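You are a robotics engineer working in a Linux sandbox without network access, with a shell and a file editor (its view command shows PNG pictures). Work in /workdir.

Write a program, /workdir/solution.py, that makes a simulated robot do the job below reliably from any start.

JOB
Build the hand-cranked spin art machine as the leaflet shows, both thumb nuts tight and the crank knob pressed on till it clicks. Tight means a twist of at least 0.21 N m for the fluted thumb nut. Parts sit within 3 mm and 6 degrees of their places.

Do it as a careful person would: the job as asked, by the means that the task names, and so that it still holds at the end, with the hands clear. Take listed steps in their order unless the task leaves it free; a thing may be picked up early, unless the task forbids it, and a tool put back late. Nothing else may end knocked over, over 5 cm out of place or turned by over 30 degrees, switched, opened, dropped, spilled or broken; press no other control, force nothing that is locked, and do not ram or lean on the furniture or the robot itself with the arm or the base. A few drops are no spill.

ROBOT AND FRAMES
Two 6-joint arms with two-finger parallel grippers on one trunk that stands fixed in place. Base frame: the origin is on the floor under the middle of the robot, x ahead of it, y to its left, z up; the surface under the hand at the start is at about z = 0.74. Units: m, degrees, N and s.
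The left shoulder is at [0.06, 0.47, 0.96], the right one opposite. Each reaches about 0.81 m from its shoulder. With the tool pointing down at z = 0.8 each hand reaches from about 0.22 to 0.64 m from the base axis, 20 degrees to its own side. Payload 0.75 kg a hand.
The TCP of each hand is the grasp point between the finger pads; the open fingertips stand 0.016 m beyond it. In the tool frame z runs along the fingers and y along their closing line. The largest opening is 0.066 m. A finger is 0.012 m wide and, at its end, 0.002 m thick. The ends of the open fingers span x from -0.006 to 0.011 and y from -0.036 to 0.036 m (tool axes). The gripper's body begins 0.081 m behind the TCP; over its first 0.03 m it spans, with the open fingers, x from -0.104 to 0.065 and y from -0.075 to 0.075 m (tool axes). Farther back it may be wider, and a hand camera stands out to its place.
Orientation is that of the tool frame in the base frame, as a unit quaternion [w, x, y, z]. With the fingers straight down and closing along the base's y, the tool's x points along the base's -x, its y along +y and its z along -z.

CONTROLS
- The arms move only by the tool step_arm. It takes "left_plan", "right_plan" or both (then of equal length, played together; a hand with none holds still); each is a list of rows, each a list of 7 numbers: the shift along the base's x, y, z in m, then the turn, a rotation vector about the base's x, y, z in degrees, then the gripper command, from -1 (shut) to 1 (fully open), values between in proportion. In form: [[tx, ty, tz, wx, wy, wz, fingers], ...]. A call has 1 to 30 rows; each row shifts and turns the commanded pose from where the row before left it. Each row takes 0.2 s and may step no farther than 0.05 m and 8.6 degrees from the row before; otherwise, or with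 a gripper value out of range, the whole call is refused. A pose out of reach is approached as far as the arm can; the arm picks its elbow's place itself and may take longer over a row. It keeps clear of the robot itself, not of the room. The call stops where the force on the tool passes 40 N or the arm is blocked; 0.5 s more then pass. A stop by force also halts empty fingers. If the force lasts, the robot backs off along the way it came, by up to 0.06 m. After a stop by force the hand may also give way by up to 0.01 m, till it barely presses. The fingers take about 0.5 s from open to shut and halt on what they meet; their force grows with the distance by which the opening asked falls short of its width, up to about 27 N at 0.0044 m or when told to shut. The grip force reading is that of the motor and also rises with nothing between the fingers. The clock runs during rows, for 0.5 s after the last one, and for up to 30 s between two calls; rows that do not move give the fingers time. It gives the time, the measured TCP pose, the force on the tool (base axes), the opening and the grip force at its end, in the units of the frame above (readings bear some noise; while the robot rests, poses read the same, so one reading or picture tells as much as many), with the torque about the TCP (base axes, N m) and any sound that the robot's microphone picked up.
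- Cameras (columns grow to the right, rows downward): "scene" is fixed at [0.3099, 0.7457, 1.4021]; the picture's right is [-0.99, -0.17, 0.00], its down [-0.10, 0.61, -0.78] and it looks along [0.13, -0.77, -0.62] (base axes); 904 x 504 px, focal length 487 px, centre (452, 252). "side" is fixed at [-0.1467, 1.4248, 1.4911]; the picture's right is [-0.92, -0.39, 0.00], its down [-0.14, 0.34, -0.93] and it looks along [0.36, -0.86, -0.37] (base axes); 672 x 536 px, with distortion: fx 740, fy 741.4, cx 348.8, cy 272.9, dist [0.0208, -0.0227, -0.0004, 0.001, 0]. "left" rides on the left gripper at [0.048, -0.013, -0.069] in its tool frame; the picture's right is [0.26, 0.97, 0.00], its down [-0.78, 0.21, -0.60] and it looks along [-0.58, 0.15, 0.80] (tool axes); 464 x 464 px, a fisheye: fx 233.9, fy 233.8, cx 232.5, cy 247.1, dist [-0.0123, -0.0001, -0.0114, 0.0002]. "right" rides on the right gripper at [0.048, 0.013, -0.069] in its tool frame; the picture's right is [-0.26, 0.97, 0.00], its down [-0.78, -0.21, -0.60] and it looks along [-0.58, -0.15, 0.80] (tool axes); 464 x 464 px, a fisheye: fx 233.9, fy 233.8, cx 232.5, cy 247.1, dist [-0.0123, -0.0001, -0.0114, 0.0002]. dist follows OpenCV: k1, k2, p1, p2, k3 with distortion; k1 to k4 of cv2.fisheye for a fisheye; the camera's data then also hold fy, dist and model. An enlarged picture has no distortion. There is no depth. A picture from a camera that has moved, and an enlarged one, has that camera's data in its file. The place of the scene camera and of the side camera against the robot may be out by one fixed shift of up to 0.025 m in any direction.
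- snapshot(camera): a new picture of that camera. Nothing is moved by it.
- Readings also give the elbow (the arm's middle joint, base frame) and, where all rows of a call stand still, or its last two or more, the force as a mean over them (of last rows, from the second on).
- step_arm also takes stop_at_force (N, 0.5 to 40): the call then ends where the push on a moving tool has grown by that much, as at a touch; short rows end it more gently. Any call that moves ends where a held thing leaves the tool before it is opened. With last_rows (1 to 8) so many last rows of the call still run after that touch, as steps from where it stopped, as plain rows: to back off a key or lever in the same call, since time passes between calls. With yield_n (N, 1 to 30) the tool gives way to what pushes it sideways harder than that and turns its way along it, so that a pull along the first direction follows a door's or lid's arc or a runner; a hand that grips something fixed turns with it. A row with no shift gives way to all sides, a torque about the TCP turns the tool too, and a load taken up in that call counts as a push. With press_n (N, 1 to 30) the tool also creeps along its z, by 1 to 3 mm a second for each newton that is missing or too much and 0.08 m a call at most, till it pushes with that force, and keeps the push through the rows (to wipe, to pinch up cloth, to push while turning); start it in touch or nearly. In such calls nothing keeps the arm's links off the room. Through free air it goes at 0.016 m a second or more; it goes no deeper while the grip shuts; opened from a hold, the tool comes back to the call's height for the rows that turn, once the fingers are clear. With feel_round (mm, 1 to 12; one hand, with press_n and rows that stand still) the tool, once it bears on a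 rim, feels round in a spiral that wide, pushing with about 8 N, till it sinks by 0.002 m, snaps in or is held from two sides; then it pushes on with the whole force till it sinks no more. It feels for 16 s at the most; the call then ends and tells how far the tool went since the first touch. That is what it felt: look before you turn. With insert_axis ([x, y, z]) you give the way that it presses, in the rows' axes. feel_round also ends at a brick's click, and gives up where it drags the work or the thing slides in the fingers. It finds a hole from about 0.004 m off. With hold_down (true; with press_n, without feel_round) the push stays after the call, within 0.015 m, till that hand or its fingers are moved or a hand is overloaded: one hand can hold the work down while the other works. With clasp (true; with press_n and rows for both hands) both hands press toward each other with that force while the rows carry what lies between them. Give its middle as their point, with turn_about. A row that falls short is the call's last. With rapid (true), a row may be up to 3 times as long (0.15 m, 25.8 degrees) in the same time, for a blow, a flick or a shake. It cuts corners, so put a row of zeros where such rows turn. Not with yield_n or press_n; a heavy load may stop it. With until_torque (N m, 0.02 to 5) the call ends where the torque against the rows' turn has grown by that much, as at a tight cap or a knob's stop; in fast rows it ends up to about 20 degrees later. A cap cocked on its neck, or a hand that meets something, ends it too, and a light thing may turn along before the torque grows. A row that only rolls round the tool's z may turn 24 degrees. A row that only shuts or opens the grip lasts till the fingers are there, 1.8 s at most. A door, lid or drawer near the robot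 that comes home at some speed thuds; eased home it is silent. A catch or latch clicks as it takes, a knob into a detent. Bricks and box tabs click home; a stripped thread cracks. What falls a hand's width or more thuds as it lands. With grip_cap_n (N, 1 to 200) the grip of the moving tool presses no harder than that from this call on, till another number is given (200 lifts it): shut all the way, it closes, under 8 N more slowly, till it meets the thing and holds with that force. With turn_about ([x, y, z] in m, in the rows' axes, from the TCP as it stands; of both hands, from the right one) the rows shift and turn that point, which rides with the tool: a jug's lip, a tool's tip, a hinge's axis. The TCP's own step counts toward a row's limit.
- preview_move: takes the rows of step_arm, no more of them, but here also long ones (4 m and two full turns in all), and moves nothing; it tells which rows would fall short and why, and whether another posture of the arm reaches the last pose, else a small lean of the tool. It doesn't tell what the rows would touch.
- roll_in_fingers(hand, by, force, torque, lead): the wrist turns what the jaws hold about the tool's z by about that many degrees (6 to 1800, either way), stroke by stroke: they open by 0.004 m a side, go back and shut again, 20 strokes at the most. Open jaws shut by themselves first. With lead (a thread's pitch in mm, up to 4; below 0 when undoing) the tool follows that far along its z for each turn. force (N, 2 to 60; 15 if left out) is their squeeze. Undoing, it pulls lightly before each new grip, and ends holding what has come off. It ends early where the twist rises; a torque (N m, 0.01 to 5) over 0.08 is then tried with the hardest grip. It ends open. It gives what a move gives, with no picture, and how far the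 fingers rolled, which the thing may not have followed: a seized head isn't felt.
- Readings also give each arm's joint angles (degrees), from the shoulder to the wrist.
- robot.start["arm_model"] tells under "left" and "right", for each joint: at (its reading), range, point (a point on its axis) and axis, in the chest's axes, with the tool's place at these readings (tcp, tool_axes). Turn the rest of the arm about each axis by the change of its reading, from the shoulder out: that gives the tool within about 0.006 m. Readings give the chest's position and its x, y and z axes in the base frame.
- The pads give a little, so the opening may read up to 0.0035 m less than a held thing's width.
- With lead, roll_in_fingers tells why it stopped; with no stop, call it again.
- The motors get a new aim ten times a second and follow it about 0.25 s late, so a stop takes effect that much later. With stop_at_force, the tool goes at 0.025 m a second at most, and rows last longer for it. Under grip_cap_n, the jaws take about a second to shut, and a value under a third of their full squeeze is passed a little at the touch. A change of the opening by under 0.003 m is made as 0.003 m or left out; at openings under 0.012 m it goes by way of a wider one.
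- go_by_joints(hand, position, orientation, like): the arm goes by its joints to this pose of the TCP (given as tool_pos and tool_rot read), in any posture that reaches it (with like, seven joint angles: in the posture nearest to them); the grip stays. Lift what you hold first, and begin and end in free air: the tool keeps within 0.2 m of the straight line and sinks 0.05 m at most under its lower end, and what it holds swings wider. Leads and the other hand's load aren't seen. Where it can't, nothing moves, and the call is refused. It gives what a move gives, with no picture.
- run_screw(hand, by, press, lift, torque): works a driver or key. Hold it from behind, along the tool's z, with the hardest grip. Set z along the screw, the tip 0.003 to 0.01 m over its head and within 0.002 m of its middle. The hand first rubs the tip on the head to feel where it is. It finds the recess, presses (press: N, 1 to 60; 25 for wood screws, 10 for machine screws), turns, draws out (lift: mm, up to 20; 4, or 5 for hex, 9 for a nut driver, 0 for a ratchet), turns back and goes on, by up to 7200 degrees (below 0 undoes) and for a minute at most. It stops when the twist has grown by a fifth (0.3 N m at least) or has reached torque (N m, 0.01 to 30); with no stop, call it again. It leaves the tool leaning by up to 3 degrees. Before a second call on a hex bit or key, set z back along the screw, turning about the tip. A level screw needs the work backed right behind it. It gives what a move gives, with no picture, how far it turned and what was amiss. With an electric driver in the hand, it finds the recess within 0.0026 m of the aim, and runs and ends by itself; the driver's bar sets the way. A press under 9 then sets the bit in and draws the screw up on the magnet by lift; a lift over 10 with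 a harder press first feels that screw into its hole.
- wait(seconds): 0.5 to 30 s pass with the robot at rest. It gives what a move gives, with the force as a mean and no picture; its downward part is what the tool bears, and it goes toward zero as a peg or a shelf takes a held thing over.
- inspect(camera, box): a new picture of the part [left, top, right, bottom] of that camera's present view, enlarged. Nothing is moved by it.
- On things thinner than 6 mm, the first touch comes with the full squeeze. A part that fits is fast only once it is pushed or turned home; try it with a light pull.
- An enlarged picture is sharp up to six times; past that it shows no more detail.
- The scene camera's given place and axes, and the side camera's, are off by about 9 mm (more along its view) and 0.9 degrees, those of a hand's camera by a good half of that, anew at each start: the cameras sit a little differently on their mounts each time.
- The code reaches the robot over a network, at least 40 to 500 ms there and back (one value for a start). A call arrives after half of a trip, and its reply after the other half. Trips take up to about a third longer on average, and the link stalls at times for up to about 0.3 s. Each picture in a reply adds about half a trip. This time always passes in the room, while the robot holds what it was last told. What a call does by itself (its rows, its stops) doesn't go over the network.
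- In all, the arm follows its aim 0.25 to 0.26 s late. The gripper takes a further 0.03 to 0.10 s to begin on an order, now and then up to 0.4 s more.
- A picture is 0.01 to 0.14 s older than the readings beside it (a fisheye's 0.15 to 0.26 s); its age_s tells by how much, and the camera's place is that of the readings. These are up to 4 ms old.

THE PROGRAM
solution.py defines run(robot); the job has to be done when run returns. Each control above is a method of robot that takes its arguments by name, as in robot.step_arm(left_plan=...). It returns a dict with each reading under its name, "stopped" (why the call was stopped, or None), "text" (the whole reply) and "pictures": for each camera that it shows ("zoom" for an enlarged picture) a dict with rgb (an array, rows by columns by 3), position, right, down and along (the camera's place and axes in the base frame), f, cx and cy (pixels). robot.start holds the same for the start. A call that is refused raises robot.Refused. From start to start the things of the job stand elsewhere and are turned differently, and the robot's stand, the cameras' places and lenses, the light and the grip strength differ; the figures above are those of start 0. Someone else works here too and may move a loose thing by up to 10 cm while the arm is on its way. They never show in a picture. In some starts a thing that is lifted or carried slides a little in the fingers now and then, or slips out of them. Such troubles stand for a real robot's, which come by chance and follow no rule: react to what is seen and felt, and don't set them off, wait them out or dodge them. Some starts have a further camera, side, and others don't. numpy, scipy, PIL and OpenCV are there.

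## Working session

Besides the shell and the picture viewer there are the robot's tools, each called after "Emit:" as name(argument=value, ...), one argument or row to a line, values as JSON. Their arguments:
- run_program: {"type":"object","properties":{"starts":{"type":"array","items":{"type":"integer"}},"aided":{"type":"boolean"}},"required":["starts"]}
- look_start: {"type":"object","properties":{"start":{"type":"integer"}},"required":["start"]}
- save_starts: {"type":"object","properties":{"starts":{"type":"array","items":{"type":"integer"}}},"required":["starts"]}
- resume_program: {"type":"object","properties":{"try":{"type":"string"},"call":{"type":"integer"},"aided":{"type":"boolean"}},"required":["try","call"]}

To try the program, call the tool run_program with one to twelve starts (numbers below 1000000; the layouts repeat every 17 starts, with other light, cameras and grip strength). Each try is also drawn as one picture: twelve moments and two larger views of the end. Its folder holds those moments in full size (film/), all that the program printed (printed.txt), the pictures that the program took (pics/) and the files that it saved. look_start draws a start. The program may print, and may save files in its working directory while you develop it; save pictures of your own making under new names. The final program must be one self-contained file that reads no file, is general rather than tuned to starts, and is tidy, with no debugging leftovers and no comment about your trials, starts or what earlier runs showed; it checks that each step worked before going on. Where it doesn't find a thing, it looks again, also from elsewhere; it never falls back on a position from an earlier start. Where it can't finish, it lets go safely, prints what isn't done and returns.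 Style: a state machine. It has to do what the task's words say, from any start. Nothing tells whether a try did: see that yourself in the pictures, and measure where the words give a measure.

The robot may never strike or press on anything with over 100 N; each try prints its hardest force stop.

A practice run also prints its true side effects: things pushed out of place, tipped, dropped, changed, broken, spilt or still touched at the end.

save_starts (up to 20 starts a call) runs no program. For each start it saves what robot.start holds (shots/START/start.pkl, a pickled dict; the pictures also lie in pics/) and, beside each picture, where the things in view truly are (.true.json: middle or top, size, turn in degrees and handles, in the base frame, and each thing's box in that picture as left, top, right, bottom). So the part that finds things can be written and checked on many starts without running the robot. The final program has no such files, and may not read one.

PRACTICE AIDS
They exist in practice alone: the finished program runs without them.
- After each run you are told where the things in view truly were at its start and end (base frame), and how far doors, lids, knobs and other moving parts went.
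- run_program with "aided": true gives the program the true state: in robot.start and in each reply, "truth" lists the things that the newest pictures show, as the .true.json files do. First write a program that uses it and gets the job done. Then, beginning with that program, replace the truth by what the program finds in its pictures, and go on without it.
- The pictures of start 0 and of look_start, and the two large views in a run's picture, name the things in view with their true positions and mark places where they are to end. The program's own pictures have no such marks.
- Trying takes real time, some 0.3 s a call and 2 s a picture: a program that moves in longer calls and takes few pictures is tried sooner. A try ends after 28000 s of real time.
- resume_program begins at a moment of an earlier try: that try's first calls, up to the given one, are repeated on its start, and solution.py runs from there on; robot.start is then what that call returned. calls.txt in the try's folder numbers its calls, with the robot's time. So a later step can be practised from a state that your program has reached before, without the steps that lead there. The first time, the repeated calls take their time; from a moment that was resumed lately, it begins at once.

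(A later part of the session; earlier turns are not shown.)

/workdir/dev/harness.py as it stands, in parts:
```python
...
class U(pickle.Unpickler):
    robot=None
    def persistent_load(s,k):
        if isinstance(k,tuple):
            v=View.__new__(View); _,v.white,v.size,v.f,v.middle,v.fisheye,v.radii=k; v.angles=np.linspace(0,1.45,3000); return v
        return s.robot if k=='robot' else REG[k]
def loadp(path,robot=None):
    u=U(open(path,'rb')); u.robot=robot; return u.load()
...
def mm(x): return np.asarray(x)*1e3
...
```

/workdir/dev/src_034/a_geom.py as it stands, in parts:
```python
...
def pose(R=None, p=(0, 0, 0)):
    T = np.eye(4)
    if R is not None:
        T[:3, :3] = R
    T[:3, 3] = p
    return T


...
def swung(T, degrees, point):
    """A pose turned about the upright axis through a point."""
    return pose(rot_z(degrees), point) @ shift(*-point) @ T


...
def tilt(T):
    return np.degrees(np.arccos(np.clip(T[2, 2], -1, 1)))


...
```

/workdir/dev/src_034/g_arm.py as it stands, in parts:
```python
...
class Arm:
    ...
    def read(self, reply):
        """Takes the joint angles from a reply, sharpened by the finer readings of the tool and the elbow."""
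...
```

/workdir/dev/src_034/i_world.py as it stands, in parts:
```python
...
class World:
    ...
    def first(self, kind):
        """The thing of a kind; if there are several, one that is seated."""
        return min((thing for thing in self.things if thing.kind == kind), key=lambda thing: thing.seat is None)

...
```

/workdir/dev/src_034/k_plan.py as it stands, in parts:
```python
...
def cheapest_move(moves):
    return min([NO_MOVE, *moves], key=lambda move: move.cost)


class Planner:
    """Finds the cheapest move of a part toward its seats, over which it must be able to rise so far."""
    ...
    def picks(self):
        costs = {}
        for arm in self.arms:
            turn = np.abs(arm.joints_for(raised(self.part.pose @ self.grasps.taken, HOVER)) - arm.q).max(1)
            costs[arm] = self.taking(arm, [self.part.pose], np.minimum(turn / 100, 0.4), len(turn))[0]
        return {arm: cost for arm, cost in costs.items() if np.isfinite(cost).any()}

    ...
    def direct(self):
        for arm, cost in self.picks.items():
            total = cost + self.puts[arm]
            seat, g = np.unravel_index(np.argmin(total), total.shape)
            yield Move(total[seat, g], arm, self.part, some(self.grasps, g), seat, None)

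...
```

```bash
cd /workdir; cat src/k_plan.py
```

```text
from j_space import *


# ---------------------------------------------------------------- choosing grasps and places

ON_AXIS = np.array([-Arm.FINGER_FRAME[0, 3], 0, PAD[2]])
LINE_OF_SIGHT = unit([-0.048, 0, 0.081])
ANY_WAY, LENGTHWISE = range(0, 360, 15), (0, 180)
LEANS = (0, 4, 8, 14, 20, 24, 28, 31, 35, 40, 45, 55, 65, 75, 90, 105, 120)
HOVER, ASLANT = 0.05, 20
TIGHT, AWKWARD = 6.0, 10.0
# Where a part may be held (mm): x and the height of the finger tips, its width there, the headings, a cost.
HOLDS = {"bush": [(0, 1.5, 19.9, ANY_WAY, 0)],
         "pillar": [(0, 22, 18, ANY_WAY, 0)],
         "crank gear": [(0, 13, 21.7, ANY_WAY, 0)],
         "double gear": [(0, 19.5, 21.8, ANY_WAY, 0)],
         "spindle gear": [(0, 19.5, 21.9, ANY_WAY, 0)],
         "bridge": [(-3, 1.5, 45.2, LENGTHWISE, 0), (SPINDLE_X, 9.8, 28, ANY_WAY, 1.0)],
         "nut": [(0, 5, 30, ANY_WAY, 0)],
         "teal bottle": [(0, 65, 18.8, ANY_WAY, 0)],
         "pink bottle": [(0, 65, 18.8, ANY_WAY, 0)],
         "bowl": [(0, 7.7, 36.4, ANY_WAY, 0)],
         "cradle": [(0, 9, 57.4, LENGTHWISE, 0)],
         "canvas": [(0, 4, 49.6, LENGTHWISE, 0)],
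         "ring": [(76.85, 5, 19.7, ANY_WAY, 0)],
         "crank arm": [(0, 3, 27.7, (-30, -15, 0, 15, 30, 150, 165, 180, 195, 210), 0), (CRANK_THROW, 12, 7.9, ANY_WAY, 2.0)],
         "knob": [(0, 6, 21.6, ANY_WAY, 0)]}
# Further lines across a part that does not stand upright (mm): their middle, their axis, the width along them.
SPARE_HOLDS = {"bush": [((0, 0, 4), 2, 8)],
               "pillar": [((0, 0, 20.5), 2, 41)],
               "crank gear": [((46, 0, 4), 2, 8)],
               "double gear": [((0, 0, 2), 1, 38.5), ((41, 0, 13), 2, 8)],
               "spindle gear": [((0, 0, 42), 1, 15.9)],
               "bridge": [((-3, 0, 4), 1, 45.2)],
               "nut": [((0, 0, 12), 1, 30), ((0, 0, 9.9), 2, 19.8)],
               "teal bottle": [((0, 0, 40), 1, 29.8)],
               "pink bottle": [((0, 0, 40), 1, 29.8)],
               "bowl": [((80.1, 0, 40), 0, 3.6)],
               "cradle": [((0, 0, 17), 1, 57.4), *(((0, y, 15), 2, 4) for y in (-24, 24))],
               "canvas": [((0, 0, 8), 1, 49.6), ((40, 0, 8), 1, 49.6), *(((0, y, 8), 2, 16) for y in (-12, 12))],
               "ring": [((76.85, 0, 8.5), 0, 19.7), ((81, 0, 8), 2, 16)],
               "crank arm": [((0, 0, 7), 1, 27.7), ((24, 0, 4.85), 2, 9.7)],
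               "knob": [((0, 0, KNOB_TOP / 2), 2, KNOB_TOP), ((0, 0, 27), 1, 24.6)]}
Grasps = collections.namedtuple("Grasps", "taken held width cost spare")


def opening_for(width):
    return np.minimum(width + 0.014, OPEN)


def some(grasps, chosen):
    return Grasps(*(column[chosen] for column in grasps))


def plain_grasps(kind):
    """Hand poses in a part's frame. A flat-sided part can be taken aslant, and then lines up with the pads."""
    for x, height, width, headings, cost in HOLDS[kind]:
        points, tips = hand_points(opening_for(width / 1e3))
        for lean in sorted({*LEANS, *(-lean for lean in LEANS)}):
            slant = np.radians(abs(lean))
            pad = ON_AXIS if kind == "nut" else PAD
            up = height / 1e3 + 0.004 * np.cos(slant) + 0.005 * np.sin(slant)
            for k, heading in enumerate(headings):
                middle = rot_z(heading) @ (0, x / 1e3, up) if kind == "ring" else np.array([x / 1e3, 0, up])
                grasp = pose(tool_rotation(heading, lean), middle) @ shift(*-pad)
                if k == 0 or kind in OBLONG:
                    free = SHAPES[kind].distance(apply(grasp, points[~tips])).min() > 0.003
                price = cost + min(abs(lean) / 60, 1) ** 2 + min(abs(lean) / 38, 1.3) ** 4 * (kind != "knob")
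                if kind == "bridge":
                    price += abs(x * np.sin(np.radians(heading))) / 30
                for cant in (0, -4, 4, -8, 8)[:free * (5 if kind in ("cradle", "canvas") else 1)]:
                    taken = pose(rot([np.radians(cant), 0, 0]), middle + abs(cant) * 2e-4 * UP) @ shift(*-middle) @ grasp
                    yield taken, grasp, width / 1e3, price + abs(cant) / 4, False


def spare_grasps(kind):
    """Hand poses all round the spare lines."""
    for middle, axis, width in SPARE_HOLDS[kind]:
        points = np.vstack([hand_points(opening)[0] for opening in (opening_for(width / 1e3), width / 1e3 + 0.004)])
        axial = axis == 2 and middle[:2] == (0, 0)
        for side, angle in itertools.product((-1, 1), np.radians(np.arange(0, 360, 7.5))):
            closing = side * np.eye(3)[axis]
            along = rot(angle * closing) @ np.eye(3)[axis - 1]
            grasp = pose(np.array([np.cross(closing, along), closing, along]).T, np.array(middle) / 1e3) @ shift(*-PAD)
            if SHAPES[kind].distance(apply(grasp, points)).min() > 0.0005:
                for heading in (0,) if axial or kind in OBLONG else ANY_WAY:
                    yield *[pose(rot_z(heading)) @ grasp] * 2, width / 1e3, 1.0 if axial else 3.0, True


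@functools.lru_cache(None)
def grasps_of(kind, aslant):
    found = [*plain_grasps(kind), *(spare_grasps(kind) if aslant else ())]
    return Grasps(*(np.array(column) for column in zip(*found)))


def backed(hand, distance):
    """A pose from which the open fingers get to this one without touching what they are to take."""
    return shift(*distance * unit(UP - hand[2, 1] * hand[:3, 1])) @ hand


def withdrawn(hand, part):
    """A pose in which the fingers are out from under a part that topples."""
    return hand @ shift(z=-0.05 - 0.4 * min(part.shape.radius, 0.1))


def unfit(kind, grasps):
    """What speaks against seating a part with each grasp: a nut turns best upright, and a knob seen end on hides its mouth."""
    lean = np.degrees(np.arccos(np.clip(-grasps.held[:, 2, 2], -1, 1)))
    if kind == "nut":
        return np.where((lean < 9) & ~grasps.spare, lean / 2, np.inf)
    return np.where(grasps.spare, np.inf, 0) + 2.0 * (kind == "knob") * (grasps.held[:, 2, :3] @ LINE_OF_SIGHT < -0.94)


def strain(arm, hands, reach=MAX_REACH):
    """A cost for each hand pose: infinite where the arm can't take it, large where it is awkward."""
    q, out = arm.joints_for(hands), arm.reach(hands)
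    length = np.linalg.norm(out, axis=1)
    possible = ((q > JOINT_LOW) & (q < JOINT_HIGH)).all(1) & (length < reach) \
        & (np.linalg.norm(out[:, :2], axis=1) > 0.14) & (hands[:, 2, 2] < -0.4)
    cost = 1 + hands[:, 2, 2] + 0.3 * np.clip((length - 0.565) / 0.03, 0, 2) ** 3 + 0.1 * (q[:, 5] / 120) ** 2 \
        + 0.3 * (q[:, 3] / 60) ** 2
    return np.where(possible, cost, np.inf)


def rate(space, arm, places, grasps, widths, rise, reach=MAX_REACH):
    """The cost of each grasp at each place of the part, where the hand must also be able to rise."""
    hands = (np.array(places)[:, None] @ grasps).reshape(-1, 4, 4)
    widths = np.tile(widths, len(places))
    cost = strain(arm, hands, reach) + strain(arm, raised(hands, rise), FULL_REACH)
    for width in np.unique(widths):
        rows = np.flatnonzero(np.isfinite(cost) & (widths == width))
        _, first, same = np.unique(np.rint(hands[rows, :3].reshape(-1, 12) * 2e3), axis=0, return_index=True, return_inverse=True)
        if len(rows):
            cost[rows] += space.crowding(hands[rows[first]], opening_for(width))[same.ravel()]
    return cost.reshape(len(places), len(grasps))


# One arm takes a part with one grasp and brings it to one of its seats, or else to a spot on the table,
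# where it may be left to topple.
Move = collections.namedtuple("Move", "cost arm part grasp seat spot topples", defaults=[False])
NO_MOVE = Move(np.inf, *[None] * 5)


def cheapest_move(moves):
    return min([NO_MOVE, *moves], key=lambda move: move.cost)


class Planner:
    """Finds the cheapest move of a part toward its seats, over which it must be able to rise so far."""

    DETOUR = 2.0

    def __init__(self, world, part, seats=(), seat_costs=0.0, rise=HOVER, ignored=None):
        grasps = grasps_of(part.kind, tilt(part.pose) > ASLANT)
        whim = 0.3 * min(world.setbacks, 6) * np.random.default_rng(world.setbacks).random(len(grasps.cost))
        for hand in world.shunned:
            apart = (part.pose @ grasps.taken - hand)[:, :3] * (1, 1, 1, 20)
            whim += 4 * (np.linalg.norm(apart, axis=(1, 2)) < 0.7)
        self.world, self.part, self.grasps = world, part, grasps._replace(cost=grasps.cost + whim)
        self.space, self.arms = Space(world, part, ignored), list(world.arms.values())
        self.puts = {arm: 1.5 * rate(self.space, arm, seats, grasps.held, grasps.width, rise) + unfit(part.kind, grasps)
                     + np.reshape(seat_costs, (-1, 1)) for arm in self.arms if len(seats)}

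    def taking(self, arm, places, extra, count):
        """For places where the part rests alike: the cost of each grasp on top of its extra, for so many cheap ones."""
        _, across, along = (places[0] @ self.grasps.held)[:, 2, :3].T
        price = np.where(along < -0.4, self.grasps.cost + extra + 5 * np.clip(np.abs(across) / 0.1 - 2.5, 0, 1), np.inf)
        chosen, cost = cheapest(price + 2 * along, count), np.full((len(places), len(price)), np.inf)
        grasps = some(self.grasps, chosen)
        cost[:, chosen] = rate(self.space, arm, places, grasps.taken, grasps.width, HOVER, FULL_REACH) + price[chosen]
        return cost

    def picks(self):
        costs = {}
        for arm in self.arms:
            turn = np.abs(arm.joints_for(raised(self.part.pose @ self.grasps.taken, HOVER)) - arm.q).max(1)
            costs[arm] = self.taking(arm, [self.part.pose], np.minimum(turn / 100, 0.4), len(turn))[0]
        return {arm: cost for arm, cost in costs.items() if np.isfinite(cost).any()}

    @property
    def trouble(self):
        """The cost of the easiest grasp."""
        return min([np.inf, *(cost.min() for cost in self.picks.values())])

    def direct(self):
        for arm, cost in self.picks.items():
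            total = cost + self.puts[arm]
            seat, g = np.unravel_index(np.argmin(total), total.shape)
            yield Move(total[seat, g], arm, self.part, some(self.grasps, g), seat, None)

    def best(self):
        moves = list(self.direct())
        if self.picks and cheapest_move(moves).cost > min(puts.min() for puts in self.puts.values()) + self.DETOUR + 0.5:
            for spots in self.spots():
                onward = np.min([self.taking(arm, spots, self.puts[arm].min(0), 150).min(1) for arm in self.arms], 0)
                moves += self.detours(spots, onward)
        return cheapest_move(moves)

    def aside(self, point, distance):
        """The cheapest move that takes the part well away from a point, to where it is easily had."""
        moves = []
        for spots in self.spots(point, distance) if self.picks else ():
            moves += self.detours(spots, np.min([self.taking(arm, spots, 0, 50).min(1) for arm in self.arms], 0))
        return cheapest_move(moves)

    def detours(self, spots, onward):
        """For each arm the best move to one of the spots, with the cost of the way onward from there."""
        for arm, cost in self.picks.items() if np.isfinite(onward).any() else ():
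            far = np.linalg.norm(spots[:, :2, 3] - shoulder(arm.side)[:2], axis=1)
            grasps = some(self.grasps, cheapest(cost))
            for count in (80, 500):
                near = cheapest(onward + 5 * np.maximum(far - 0.5, 0), count)
                total = cost[cheapest(cost)] + rate(self.space, arm, spots[near], grasps.held, grasps.width, HOVER) + onward[near, None]
                if total.min() < cost.min() + onward.min() + 3:
                    break
            spot, g = np.unravel_index(np.argmin(total), total.shape)
            yield Move(total[spot, g] + self.DETOUR, arm, self.part, some(grasps, g), None, spots[near][spot])

    def turning_over(self):
        """Moves that hold the part over the table as near to upright as the hand can lean, and let it topple."""
        shape, spots = self.part.shape, next(self.spots(room=1.8), np.zeros((0, 4, 4)))
        back = -self.grasps.held[:, :3, 2]
        slant = np.degrees(np.arccos(np.clip(back[:, 2], -1, 1)))
        for arm, cost in self.picks.items() if len(spots) else ():
            near = spots[np.argsort(np.linalg.norm(spots[:, :2, 3] - shoulder(arm.side)[:2], axis=1))[:len(spots) // 2 + 1:12], :3, 3]
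            order = np.argsort(cost + slant / 6)[:np.isfinite(cost).sum()]
            _, distinct = np.unique(np.rint(self.grasps.held[order, 2] * (50, 50, 50, 500)), axis=0, return_index=True)
            for g, lean in itertools.product(order[np.sort(distinct)][:16], (40, 50, 58, 65)):
                left = max(slant[g] - lean, 0)
                R = rot(np.radians(left) * unit(np.cross(back[g], UP)))
                rest = pose(R, -R @ shape.centre * (1, 1, 0) - (shape.points @ R[2]).min() * UP)
                places = [pose(rot_z(angle), spot) @ rest for spot in near for angle in range(0, 360, 30)]
                if left < min(tilt(self.part.pose) - 30, 110):
                    held, width = self.grasps.held[[g]], self.grasps.width[[g]]
                    total = cost[g] + rate(self.space, arm, places, held, width, HOVER)[:, 0] \
                        + np.minimum(rate(self.space, arm, places, withdrawn(held, self.part), width, 0, FULL_REACH)[:, 0] / 4, 6)
                    yield Move(total.min() + left / 10 + max(left - 78, 0) + 2 * self.DETOUR, arm, self.part, some(self.grasps, g),
                               None, places[np.argmin(total)], left > 0)

    def spots(self, shunned=UP, distance=0.0, room=1.0):
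        """Poses of the part on the table, clear of all else and near to both arms: upright, then lying as it does."""
        part, base = self.part, self.world.base.pose[:2, 3]
        grid = np.mgrid[-0.17:0.26:0.03, -0.6:0.61:0.03].reshape(2, -1).T + base
        grid = grid[np.linalg.norm(grid - shunned[:2], axis=1) > distance]
        outline = part.shape.points[::len(part.shape.points) // 150 + 1]
        outline = outline * np.where(np.arange(len(outline)) % 2, 1, room)[:, None]
        lying = pose(part.pose[:3, :3], (0, 0, -(part.shape.points @ part.pose[2, :3]).min()))
        for rest, count in ((np.eye(4), 400 if part.kind in OBLONG else 200), (lying, 1000))[:2 if tilt(lying) > 20 else 1]:
            spots = np.array([pose(rot_z(angle), (*place, TABLE_Z)) @ rest for place in grid
                              for angle in (ANY_WAY if count > 200 else range(0, 360, 90))])
            shadows = shift(z=TABLE_Z + 0.023) @ np.diag([1, 1, 0, 1]) @ spots
            nearest = (spots[:, 0, :3] @ outline.T).min(1) + spots[:, 0, 3]
            spots = spots[(self.space.intrusion(shadows, outline, WIDE).max(1) < 0) & (nearest > max(base[0] - 0.2, 0.22))]
            far = np.max([np.linalg.norm(spots[:, :2, 3] - shoulder(side)[:2], axis=1) for side in SIDES], 0)
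            if len(spots):
                yield spots[np.argsort(far + np.random.default_rng(len(spots)).uniform(0, 0.15, len(spots)))[:count]]


def cheapest(costs, count=100):
    return np.isfinite(costs) & (costs <= np.sort(costs)[:count][-1])


def plan(world, parts, seats, seat_costs, rise):
    """The best next move toward seating one of the parts. That may be to take a neighbour out of the way."""
    planners = [Planner(world, part, seats, seat_costs, rise) for part in parts]
    best = cheapest_move(planner.best() for planner in planners)
    for planner in planners if best.cost > AWKWARD else ():
        best = cheapest_move([best, *planner.turning_over()]) if tilt(planner.part.pose) > ASLANT else best
    for part in parts if best.cost > TIGHT else ():
        for other in world.certain:
            gap = np.linalg.norm(other.middle - part.middle) - other.shape.radius - part.shape.radius
            if other is not part and other.kind in KIT and other.seat is None and gap < 0.08:
                cost = Planner(world, part, seats, seat_costs, rise, other).best().cost
                if cost + Planner.DETOUR < best.cost:
                    mover = Planner(world, other)
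                    for room, fine in ((0.15, 0), (gap + part.shape.radius + 0.04, 2)):
                        aside = mover.aside(part.middle, room + other.shape.radius)
                        best = cheapest_move([best, aside._replace(cost=aside.cost + cost + fine)])
    if best is NO_MOVE:
        return cheapest_move(planner.aside(planner.part.middle, 0.05) for planner in planners)
    return best


def clearing(world):
    """A move that takes a loose part out of a corner which the bowl and the bottles are about to make."""
    later = copy.copy(world)
    later.things = world.things + [Thing(kind, world.base.pose @ shift(*np.array(at) / 1e3)) for kind, at in (
        ("teal bottle", (-STUD_X, HOLDER_Y, PLATE_TOP)), ("pink bottle", (-STUD_X, -HOLDER_Y, PLATE_TOP)),
        ("bowl", (SPINDLE_X, 0, BRIDGE_TOP)), ("ring", (SPINDLE_X, 0, BRIDGE_TOP + RING_FOOT)))]
    tower = later.things[-1].middle
    for kind in ("knob", "crank arm", "canvas", "cradle"):
        for part in world.loose(kind):
            if np.linalg.norm((part.middle - tower)[:2]) < 0.25:
                now = Planner(world, part)
                if Planner(later, part).trouble > max(now.trouble + 1, 2.5):
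                    yield now.aside(tower, 0.25)


def touching(world, space, places, rise=0.0, lean_cost=0.0):
    """The cost, the arm and the hand's pose in a frame, with the shut finger tips at its origin in each of its places."""
    touches = np.array([pose(tool_rotation(heading, lean), rise * np.sin(np.radians(abs(lean))) * UP) @ shift(-PAD[0], 0, -TIP)
                        for heading in ANY_WAY for lean in range(-32, 33, 4)])
    offers = [(rate(space, arm, places, touches, np.full(len(touches), -0.014), HOVER).sum(0) + lean_cost * (1 + touches[:, 2, 2]), arm)
              for arm in world.arms.values()]
    costs, arm = min(offers, key=lambda offer: offer[0].min())
    return costs.min(), arm, touches[np.argmin(costs)]


def towing(world, bridge):
    """For a bridge out of reach: an arm, a pose with the shut fingers in the crank's hole, and the shift to make."""
    space = Space(world, bridge)
    outline = bridge.shape.points * (1, 1, 0) + 0.007 * UP
    pulls = np.arange(0.01, 0.15, 0.01)
    free = space.intrusion(np.array([bridge.pose @ shift(x=pull) for pull in pulls]), outline[outline[:, 0] > 0.17], FAIR).max(1) < 0
    pull = pulls[np.logical_and.accumulate(free)].max(initial=0.03)
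    hole = shift(CRANK_X / 1e3, 0, 0.0025)
    cost, arm, hook = touching(world, space, [bridge.pose @ hole, bridge.pose @ shift(x=pull) @ hole], 0.0035)
    return (arm, hole @ hook, pull * bridge.pose[:3, 0]) if np.isfinite(cost) else None


def shoving(world, part):
    """For a part that can't be gripped: an arm, a pose of the shut fingers behind it, and a shift into the open."""
    planner, whole, points = Planner(world, part), Space(world), part.points[::len(part.points) // 200 + 1]
    near = [thing for thing in world.certain
            if thing is not part and np.linalg.norm(thing.middle - part.middle) < thing.shape.radius + part.shape.radius + 0.13]

    def gap(slide):
        return min([0.002, *(thing.shape.distance(apply(inv(thing.pose), points + slide)).min() for thing in near)])
    least, offers = gap(0) - 0.002, [(np.inf, None)]
    for way in (rot_z(angle)[:, 0] for angle in ANY_WAY):
        lengths = np.array(list(itertools.takewhile(lambda length: gap(length * way) > least, np.arange(0.01, 0.125, 0.01))))[2::3]
        if not len(lengths):
            continue
        ends = [shift(*length * way) @ part.pose for length in lengths]
        costs = np.min([planner.taking(arm, ends, 0, 80).min(1) for arm in planner.arms], 0) + 10 * lengths
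        slide = lengths[np.argmin(costs)] * way
        tips = part.middle + np.outer(np.arange(-part.shape.radius - 0.02, part.shape.radius, 0.004), way)
        tips[:, 2] += whole.intrusion(np.eye(4)[None], tips, FAIR)[0] - 0.002
        walls = np.min([part.shape.distance(apply(inv(part.pose), tips + ahead * way + 0.003 * UP))
                        for ahead in np.arange(0.01, 0.017, 0.002)], 0) < 0
        for tip in tips[walls][:2 * np.isfinite(costs).any()]:
            cost, arm, touch = touching(world, planner.space, [shift(*tip + share * slide) for share in (0, 0.5, 1.1)], 0.004, 10)
            hand = shift(*tip) @ touch
            offers.append((cost + costs.min() + whole.crowding(hand[None], 0.0)[0] / 3, (arm, inv(part.pose) @ hand, slide + 0.008 * way)))
    return min(offers, key=lambda offer: offer[0])[1]


def pressing(world, knob):
    """An arm and a pose in the knob's frame in which its shut finger tips stand on the knob."""
    top = shift(z=KNOB_TOP / 1e3)
    cost, arm, touch = touching(world, Space(world, knob), [knob.pose @ top], 0.005, 20)
    if np.isinf(cost):
        raise Setback("the knob can't be reached")
    return arm, top @ touch


def viewpoint(space, arm, point, distance, heading, lean=0):
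    """The free hand pose nearest to this heading and lean from which the camera looks at the point."""
    ways = np.mgrid[-90:91:15, 0:51:5].reshape(2, -1).T
    behind = unit([-0.08, 0, 1]) * distance + arm.mount[:3, 3]
    hands = np.array([pose(tool_rotation(heading + turn, slant), point) @ shift(*-behind) for turn, slant in ways])
    cost = np.isinf(strain(arm, hands) + space.crowding(hands, OPEN)) * 1e9 + (ways[:, 0] / 2) ** 2 + (ways[:, 1] - lean) ** 2
    return hands[np.argmin(cost)] if cost.min() < 1e9 else None
```

```bash
cd /workdir; grep -h -A12 "STRAIGHTEN" runs/03[024]_*/log.txt | grep " turn cradle" | awk '{print $NF}' | tr '\n' ' '; echo; for f in runs/03[024]_*/log.txt; do echo -n "$(basename $(dirname $f)):"; grep " turn " $f | awk '{printf "%s%s ", substr($4,3,1), $NF}'; echo; done | awk 'NF>2'; ls runs/034_start115/ck | sort -n | tail -4
```

```text
0.0 1.2 -22.4 -0.0 -0.0 -8.9 -0.3 -11.4 -0.1 0.5 -0.9 -8.7 -0.2 1.4 -0.5 0.0 -15.2 0.2 1.1 -12.7 -0.0 -7.3 0.7 14.5 0.1 -0.6 1.0 -0.3 -24.1 -0.3 1.6 -1.9 -8.6 0.1 -1.4 -13.0 -0.3 0.4 -0.5 -5.6 0.5 -13.0 -0.3 -9.7 -10.2 0.0 0.4 -12.4 -0.2 1.4 -22.1 -0.1 -0.6 -26.8 -26.6 -26.7 -26.7 
030_start53:a-5.1 a-0.3 a1.2 
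030_start54:a-0.2 a-22.4 a-0.1 a-0.0 a-0.0 
030_start55:a1.7 a-8.9 a1.6 a-0.3 
030_start57:a1.2 a-11.4 a1.3 a-0.1 
030_start64:a0.1 a-8.7 a0.0 a-0.2 
030_start65:a2.8 a55.1 a4.3 a4.3 a6.1 a6.1 a4.3 a1.4 
030_start66:a6.3 a1.5 a-0.5 
032_start80:a2.1 a-15.2 a2.1 a0.2 
032_start82:a2.3 a-12.7 a2.3 a-0.0 
032_start83:a5.1 a0.2 a-7.3 a0.3 a0.7 
032_start84:a-1.8 a14.5 a-1.6 a0.1 
032_start88:a-2.5 a-24.1 a-2.4 a-0.3 
032_start91:a-0.1 a-8.6 a0.0 a0.1 
034_start105:a-1.8 a-13.0 a-1.9 a-0.3 
034_start108:a-0.7 a-5.6 a-0.7 a0.5 
034_start109:a-2.1 a-13.0 a-2.1 a-0.3 
034_start110:a-1.4 a-9.7 a-10.2 a-1.5 a0.0 a0.4 
034_start111:a1.4 a-12.4 a1.4 a-0.2 
034_start113:a-5.9 a-1.1 a-22.1 a-1.2 a-0.1 
034_start115:a-1.2 a-26.8 a-1.1 a-26.6 a-1.1 a-26.7 a-1.1 a-26.7 
1366.pkl
1380.pkl
1383.pkl
1422.pkl
```

```bash
cd /workdir/dev; cat ../src/j_space.py | sed -n 1,75p; cat > q16.py <<'EOF'
from harness import *
import harness
harness.log=lambda *a:None; harness.snap=lambda *a:None
B,name=loadp('/workdir/runs/034_start115/ck/1422.pkl'); W=B.world
for t in W.things: print(t.kind,t.doubted,t.seat is not None,np.round(mm(t.pose[:3,3]),1),round(yaw(t.pose)),round(tilt(t.pose),1))
for kind in('cradle','canvas'):
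  h=W.first(kind); ax=W.first('cradle').pose[:3,3]
  for deg in(26.7,15,5):
    P_=Planner(W,h,[swung(h.pose,deg,ax)]); print(kind,deg,{a.side:c.min() for a,c in P_.picks.items()},{a.side:c.min() for a,c in P_.puts.items()},cheapest_move(P_.direct()).cost)
EOF
python3 q16.py
```

```text
from i_world import *


# ---------------------------------------------------------------- room for the hand

CELL, MAP_LOW, MAP_SIZE = 0.002, np.array([-0.1, -1.0]), np.array([600, 1000])
MARGINS = ((0.002, 0.0), (0.004, 0.001), (0.01, 0.005), (0.024, 0.022))
LEAST, FINE, FAIR, WIDE = range(4)
MAX_REACH, FULL_REACH = 0.595, 0.601


def skin(corners, spacing):
    """Points spread over the surface of a convex body."""
    hull = Hull(corners)
    low, high = hull.corners.min(0), hull.corners.max(0)
    points = np.mgrid[tuple(slice(a, b, complex(0, np.ceil((b - a) / spacing) + 1)) for a, b in zip(low, high))].reshape(3, -1).T
    points = points[np.abs(hull.faces(points).max(1)) < 0.55 * spacing]
    for _ in range(3):
        points = points - hull.faces(points).max(1)[:, None] * hull.normal(points)
    return np.vstack([points, hull.corners])


def prism(outline, half_width):
    return [(x, y, z) for x, z in outline for y in (-half_width, half_width)]


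BODY_POINTS = np.vstack([
    skin(prism([(-27, -67), (-27, -100), (30, -100), (30, -67)], 76), 0.01),
    skin(prism([(-103, -93), (-62, -111), (-76, -143), (-118, -124)], 24), 0.012),
    skin(prism([(-27, -105), (-65, -112), (-76, -143), (-27, -135)], 14), 0.014),
    skin(prism([(27, -62), (52, -58), (68, -72), (55, -92), (27, -92)], 26), 0.01),
    skin(prism([(-30, -100), (32, -100), (32, -225), (-30, -225)], 40), 0.025)])
TIP_POINTS = skin(FINGERS[1].solids[0].body.corners * 1e3, 0.0035)
KNUCKLE_POINTS = np.vstack([skin(solid.body.corners * 1e3, 0.01) for solid in FINGERS[1].solids[1:]])


def hand_points(opening):
    """Points on the hand, and which of them belong to the fingers' tips."""
    tips, knuckles = (np.vstack([(points + (0, opening / 2, 0)) * (1, side, 1) for side in (-1, 1)])
                      for points in (TIP_POINTS, KNUCKLE_POINTS))
    points = np.vstack([tips, knuckles, BODY_POINTS])
    return points, np.arange(len(points)) < len(tips)


def footprint(thing):
    """The cells of the map that lie under a thing, and its height over them."""
    low, high = (np.clip(np.rint((corner[:2] - MAP_LOW) / CELL).astype(int) + more, 0, MAP_SIZE)
                 for corner, more in ((thing.points.min(0), -2), (thing.points.max(0), 3)))
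    cells = np.s_[low[0]:high[0], low[1]:high[1]]
    ground = np.c_[np.mgrid[cells].reshape(2, -1).T * CELL + MAP_LOW, np.full(np.prod(high - low), TABLE_Z)]
    eye = thing.middle + 200 * UP
    rays = (ground - eye) / np.linalg.norm(ground - eye, axis=1, keepdims=True)
    return cells, (eye[2] + rays[:, 2] * cast([thing], eye, rays)[0]).reshape(high - low)


class Space:
    """The height of all that is in the way, with each of the margins."""

    def __init__(self, world, *without):
        height = np.full(MAP_SIZE, TABLE_Z - 0.0005, np.float32)
        for thing in world.things:
            if thing not in without:
                cells, top = footprint(thing)
                height[cells] = np.maximum(height[cells], top)
        if world.base:
            x, y = ((world.base.pose[:2, 3] + (TABLE_HIGH[0], TABLE_LOW[1] - 0.02) - MAP_LOW) / CELL).astype(int)
            height[x:], height[:, :max(y, 0)] = 2.0, 2.0
        self.heights = np.array([cv2.dilate(height, disc(int(np.ceil(wide / CELL)))) + high for wide, high in MARGINS])

    def intrusion(self, poses, points, margin):
        """For each pose and point: how far it lies under the height with that margin."""
        at = np.float32(poses[:, :3, :3]) @ np.float32(points.T) + np.float32(poses[:, :3, 3:])
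        x, y = (np.clip(((at[:, k] - np.float32(MAP_LOW[k])) / np.float32(CELL) + 0.5).astype(np.int32), 0, MAP_SIZE[k] - 1)
                for k in (0, 1))
        return self.heights[margin, x, y] - at[:, 2]Traceback (most recent call last):
  File "/workdir/dev/q16.py", line 4, in <module>
    B,name=loadp('/workdir/runs/034_start115/ck/1422.pkl'); W=B.world
           ~~~~~^^^^^^^^^^^^^^^^^^^^^^^^^^^^^^^^^^^^^^^^^^
  File "/workdir/dev/harness.py", line 23, in loadp
    u=U(open(path,'rb')); u.robot=robot; return u.load()
                                                ~~~~~~^^
AttributeError: Can't get attribute 'Refused' on <module '__main__' from '/workdir/dev/q16.py'>
```

```bash
cd /workdir/dev; python3 - <<'EOF'
s=open('harness.py').read()
s=s.replace('''    robot=None
    def persistent_load''','''    robot=None
    def find_class(s,m,n): return (s.robot.Refused if s.robot else Halt) if n=='Refused' else super().find_class(m,n)
    def persistent_load''')
open('harness.py','w').write(s)
EOF
python3 q16.py; sed -n 75,112p ../src/j_space.py
```

```text
deck False False [0. 0. 0.] 0 0.0
base False False [438.5  -2.7 740.5] -91 0.1
leaflet False False [683.4 -90.5 740.8] -94 1.1
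stand False False [683.4 -90.5 740.8] -94 1.1
bush False True [436.6 -87.7 757.6] 14 0.1
bush False True [438.3 -14.9 757.5] -91 0.1
bush False True [439.4  53.1 757.5] 104 0.0
crank gear False True [436.5 -88.  765.6] 7 0.1
double gear False True [438.3 -14.1 765.5] 73 0.1
spindle gear False True [439.2  52.8 765.5] 37 0.1
pillar False True [ 435.5 -160.8  756.6] -16 0.1
pillar False True [441.  155.2 756.5] 14 0.0
bridge False True [438.2  -2.9 798.3] -91 0.1
nut False True [ 436.1 -160.3  805.6] 65 0.0
nut False True [441.4 155.6 805.5] 65 0.0
teal bottle False True [491.4 154.6 756.4] 119 0.0
pink bottle False True [390.2 156.8 756.5] 29 0.0
bowl False True [439.8  53.7 806.6] -16 0.5
cradle False True [438.9  53.8 823.8] 62 0.5
canvas False True [439.   53.9 840.8] 62 0.5
ring False True [440.2  53.6 849.6] 29 0.1
crank arm False True [436.2 -88.2 808.2] -92 1.9
knob False True [ 434.7 -126.   819. ] -92 1.9
cradle 26.7 {'left': np.float64(1.9620025903333471), 'right': np.float64(2.7050438693395478)} {'left': np.float64(inf), 'right': np.float64(inf)} inf
cradle 15 {'left': np.float64(1.9620025903333471), 'right': np.float64(2.7050438693395478)} {'left': np.float64(2.3071306031899392), 'right': np.float64(7.017230150394075)} 4.269133193523286
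cradle 5 {'left': np.float64(1.9620025903333471), 'right': np.float64(2.7050438693395478)} {'left': np.float64(2.3300568229277028), 'right': np.float64(4.300874710921712)} 4.29205941326105
canvas 26.7 {'left': np.float64(0.8907747896038536), 'right': np.float64(1.639228138685099)} {'left': np.float64(inf), 'right': np.float64(inf)} inf
canvas 15 {'left': np.float64(0.8907747896038536), 'right': np.float64(1.639228138685099)} {'left': np.float64(0.8890242324437228), 'right': np.float64(1.7837185581890929)} 1.7846381355907583
canvas 5 {'left': np.float64(0.8907747896038536), 'right': np.float64(1.639228138685099)} {'left': np.float64(0.7127573721480946), 'right': np.float64(1.4442064722362613)} 1.6083712752951302
        return self.heights[margin, x, y] - at[:, 2]

    def crowding(self, hands, opening):
        """A cost for each hand pose: infinite where it touches something, small where it comes close."""
        points, tips = hand_points(opening)
        cost = np.full(len(hands), np.inf)
        for part in np.array_split(np.arange(len(hands)), len(hands) // 200 + 1):
            part = part[self.intrusion(hands[part], points, FINE - tips).max(1) < 0]
            tight, close = (self.intrusion(hands[part], points, margin - tips) for margin in (FAIR, WIDE))
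            cost[part] = np.clip(close[:, ~tips].max(1) / 0.02, 0, 1) + 0.5 * np.clip(close[:, tips].max(1) / 0.01 - 0.5, 0, 1) \
                + 2 * np.clip(tight.max(1) / 0.005, 0, 1) + np.minimum((tight > 0).sum(1) / 4, 2)
        return cost

    def route(self, arm, goal):
        """Hand poses from here to the goal that rise over all in between."""
        start, end = arm.q, arm.joints_for(goal)
        count = int(np.abs(end - start).max() / 2) + 2
        hands = np.array([arm.hand_at(q) for q in np.linspace(start, end, count)])
        points = hand_points(arm.opening)[0]
        if arm.held:
            points = np.vstack([points, apply(inv(arm.grasp), arm.held.shape.points)])
        lift = np.clip(self.intrusion(hands, points, WIDE).max(1), 0, 0.3)
        way = np.r_[0, np.cumsum([np.linalg.norm(difference(b, a) * (1, 1, 0, 0.1, 0.1, 0.1)) for a, b in zip(hands, hands[1:])])]
        level = hands[:, 2, 3] + lift
        lift = (level - 0.5 * np.maximum(np.abs(way[:, None] - way) - 0.02, 0)).max(1) - hands[:, 2, 3]
        over = [raised(hand, height) for hand, height in zip(hands, lift)]
        return [within_reach(arm, hand) for hand in straight(hands[0], over[0])[:-1] + over + straight(over[-1], goal)[1:]]


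def within_reach(arm, hand):
    """The pose, leaning no more than the wrist allows and drawn level toward the shoulder as far as the arm's length demands."""
    for _ in range(5):
        q = arm.joints_for(hand)
        if q[4] > JOINT_ENDS[1, 4] - 1:
            hand = pose(arm.hand_at(np.minimum(q, JOINT_ENDS[1] - 1.5))[:3, :3], hand[:3, 3])
    out = arm.reach(hand)
    excess = np.linalg.norm(out[:2]) - np.sqrt(max(FULL_REACH ** 2 - out[2] ** 2, 0.01))
    return shift(*-unit(out[:2]) * max(excess, 0)) @ hand
```

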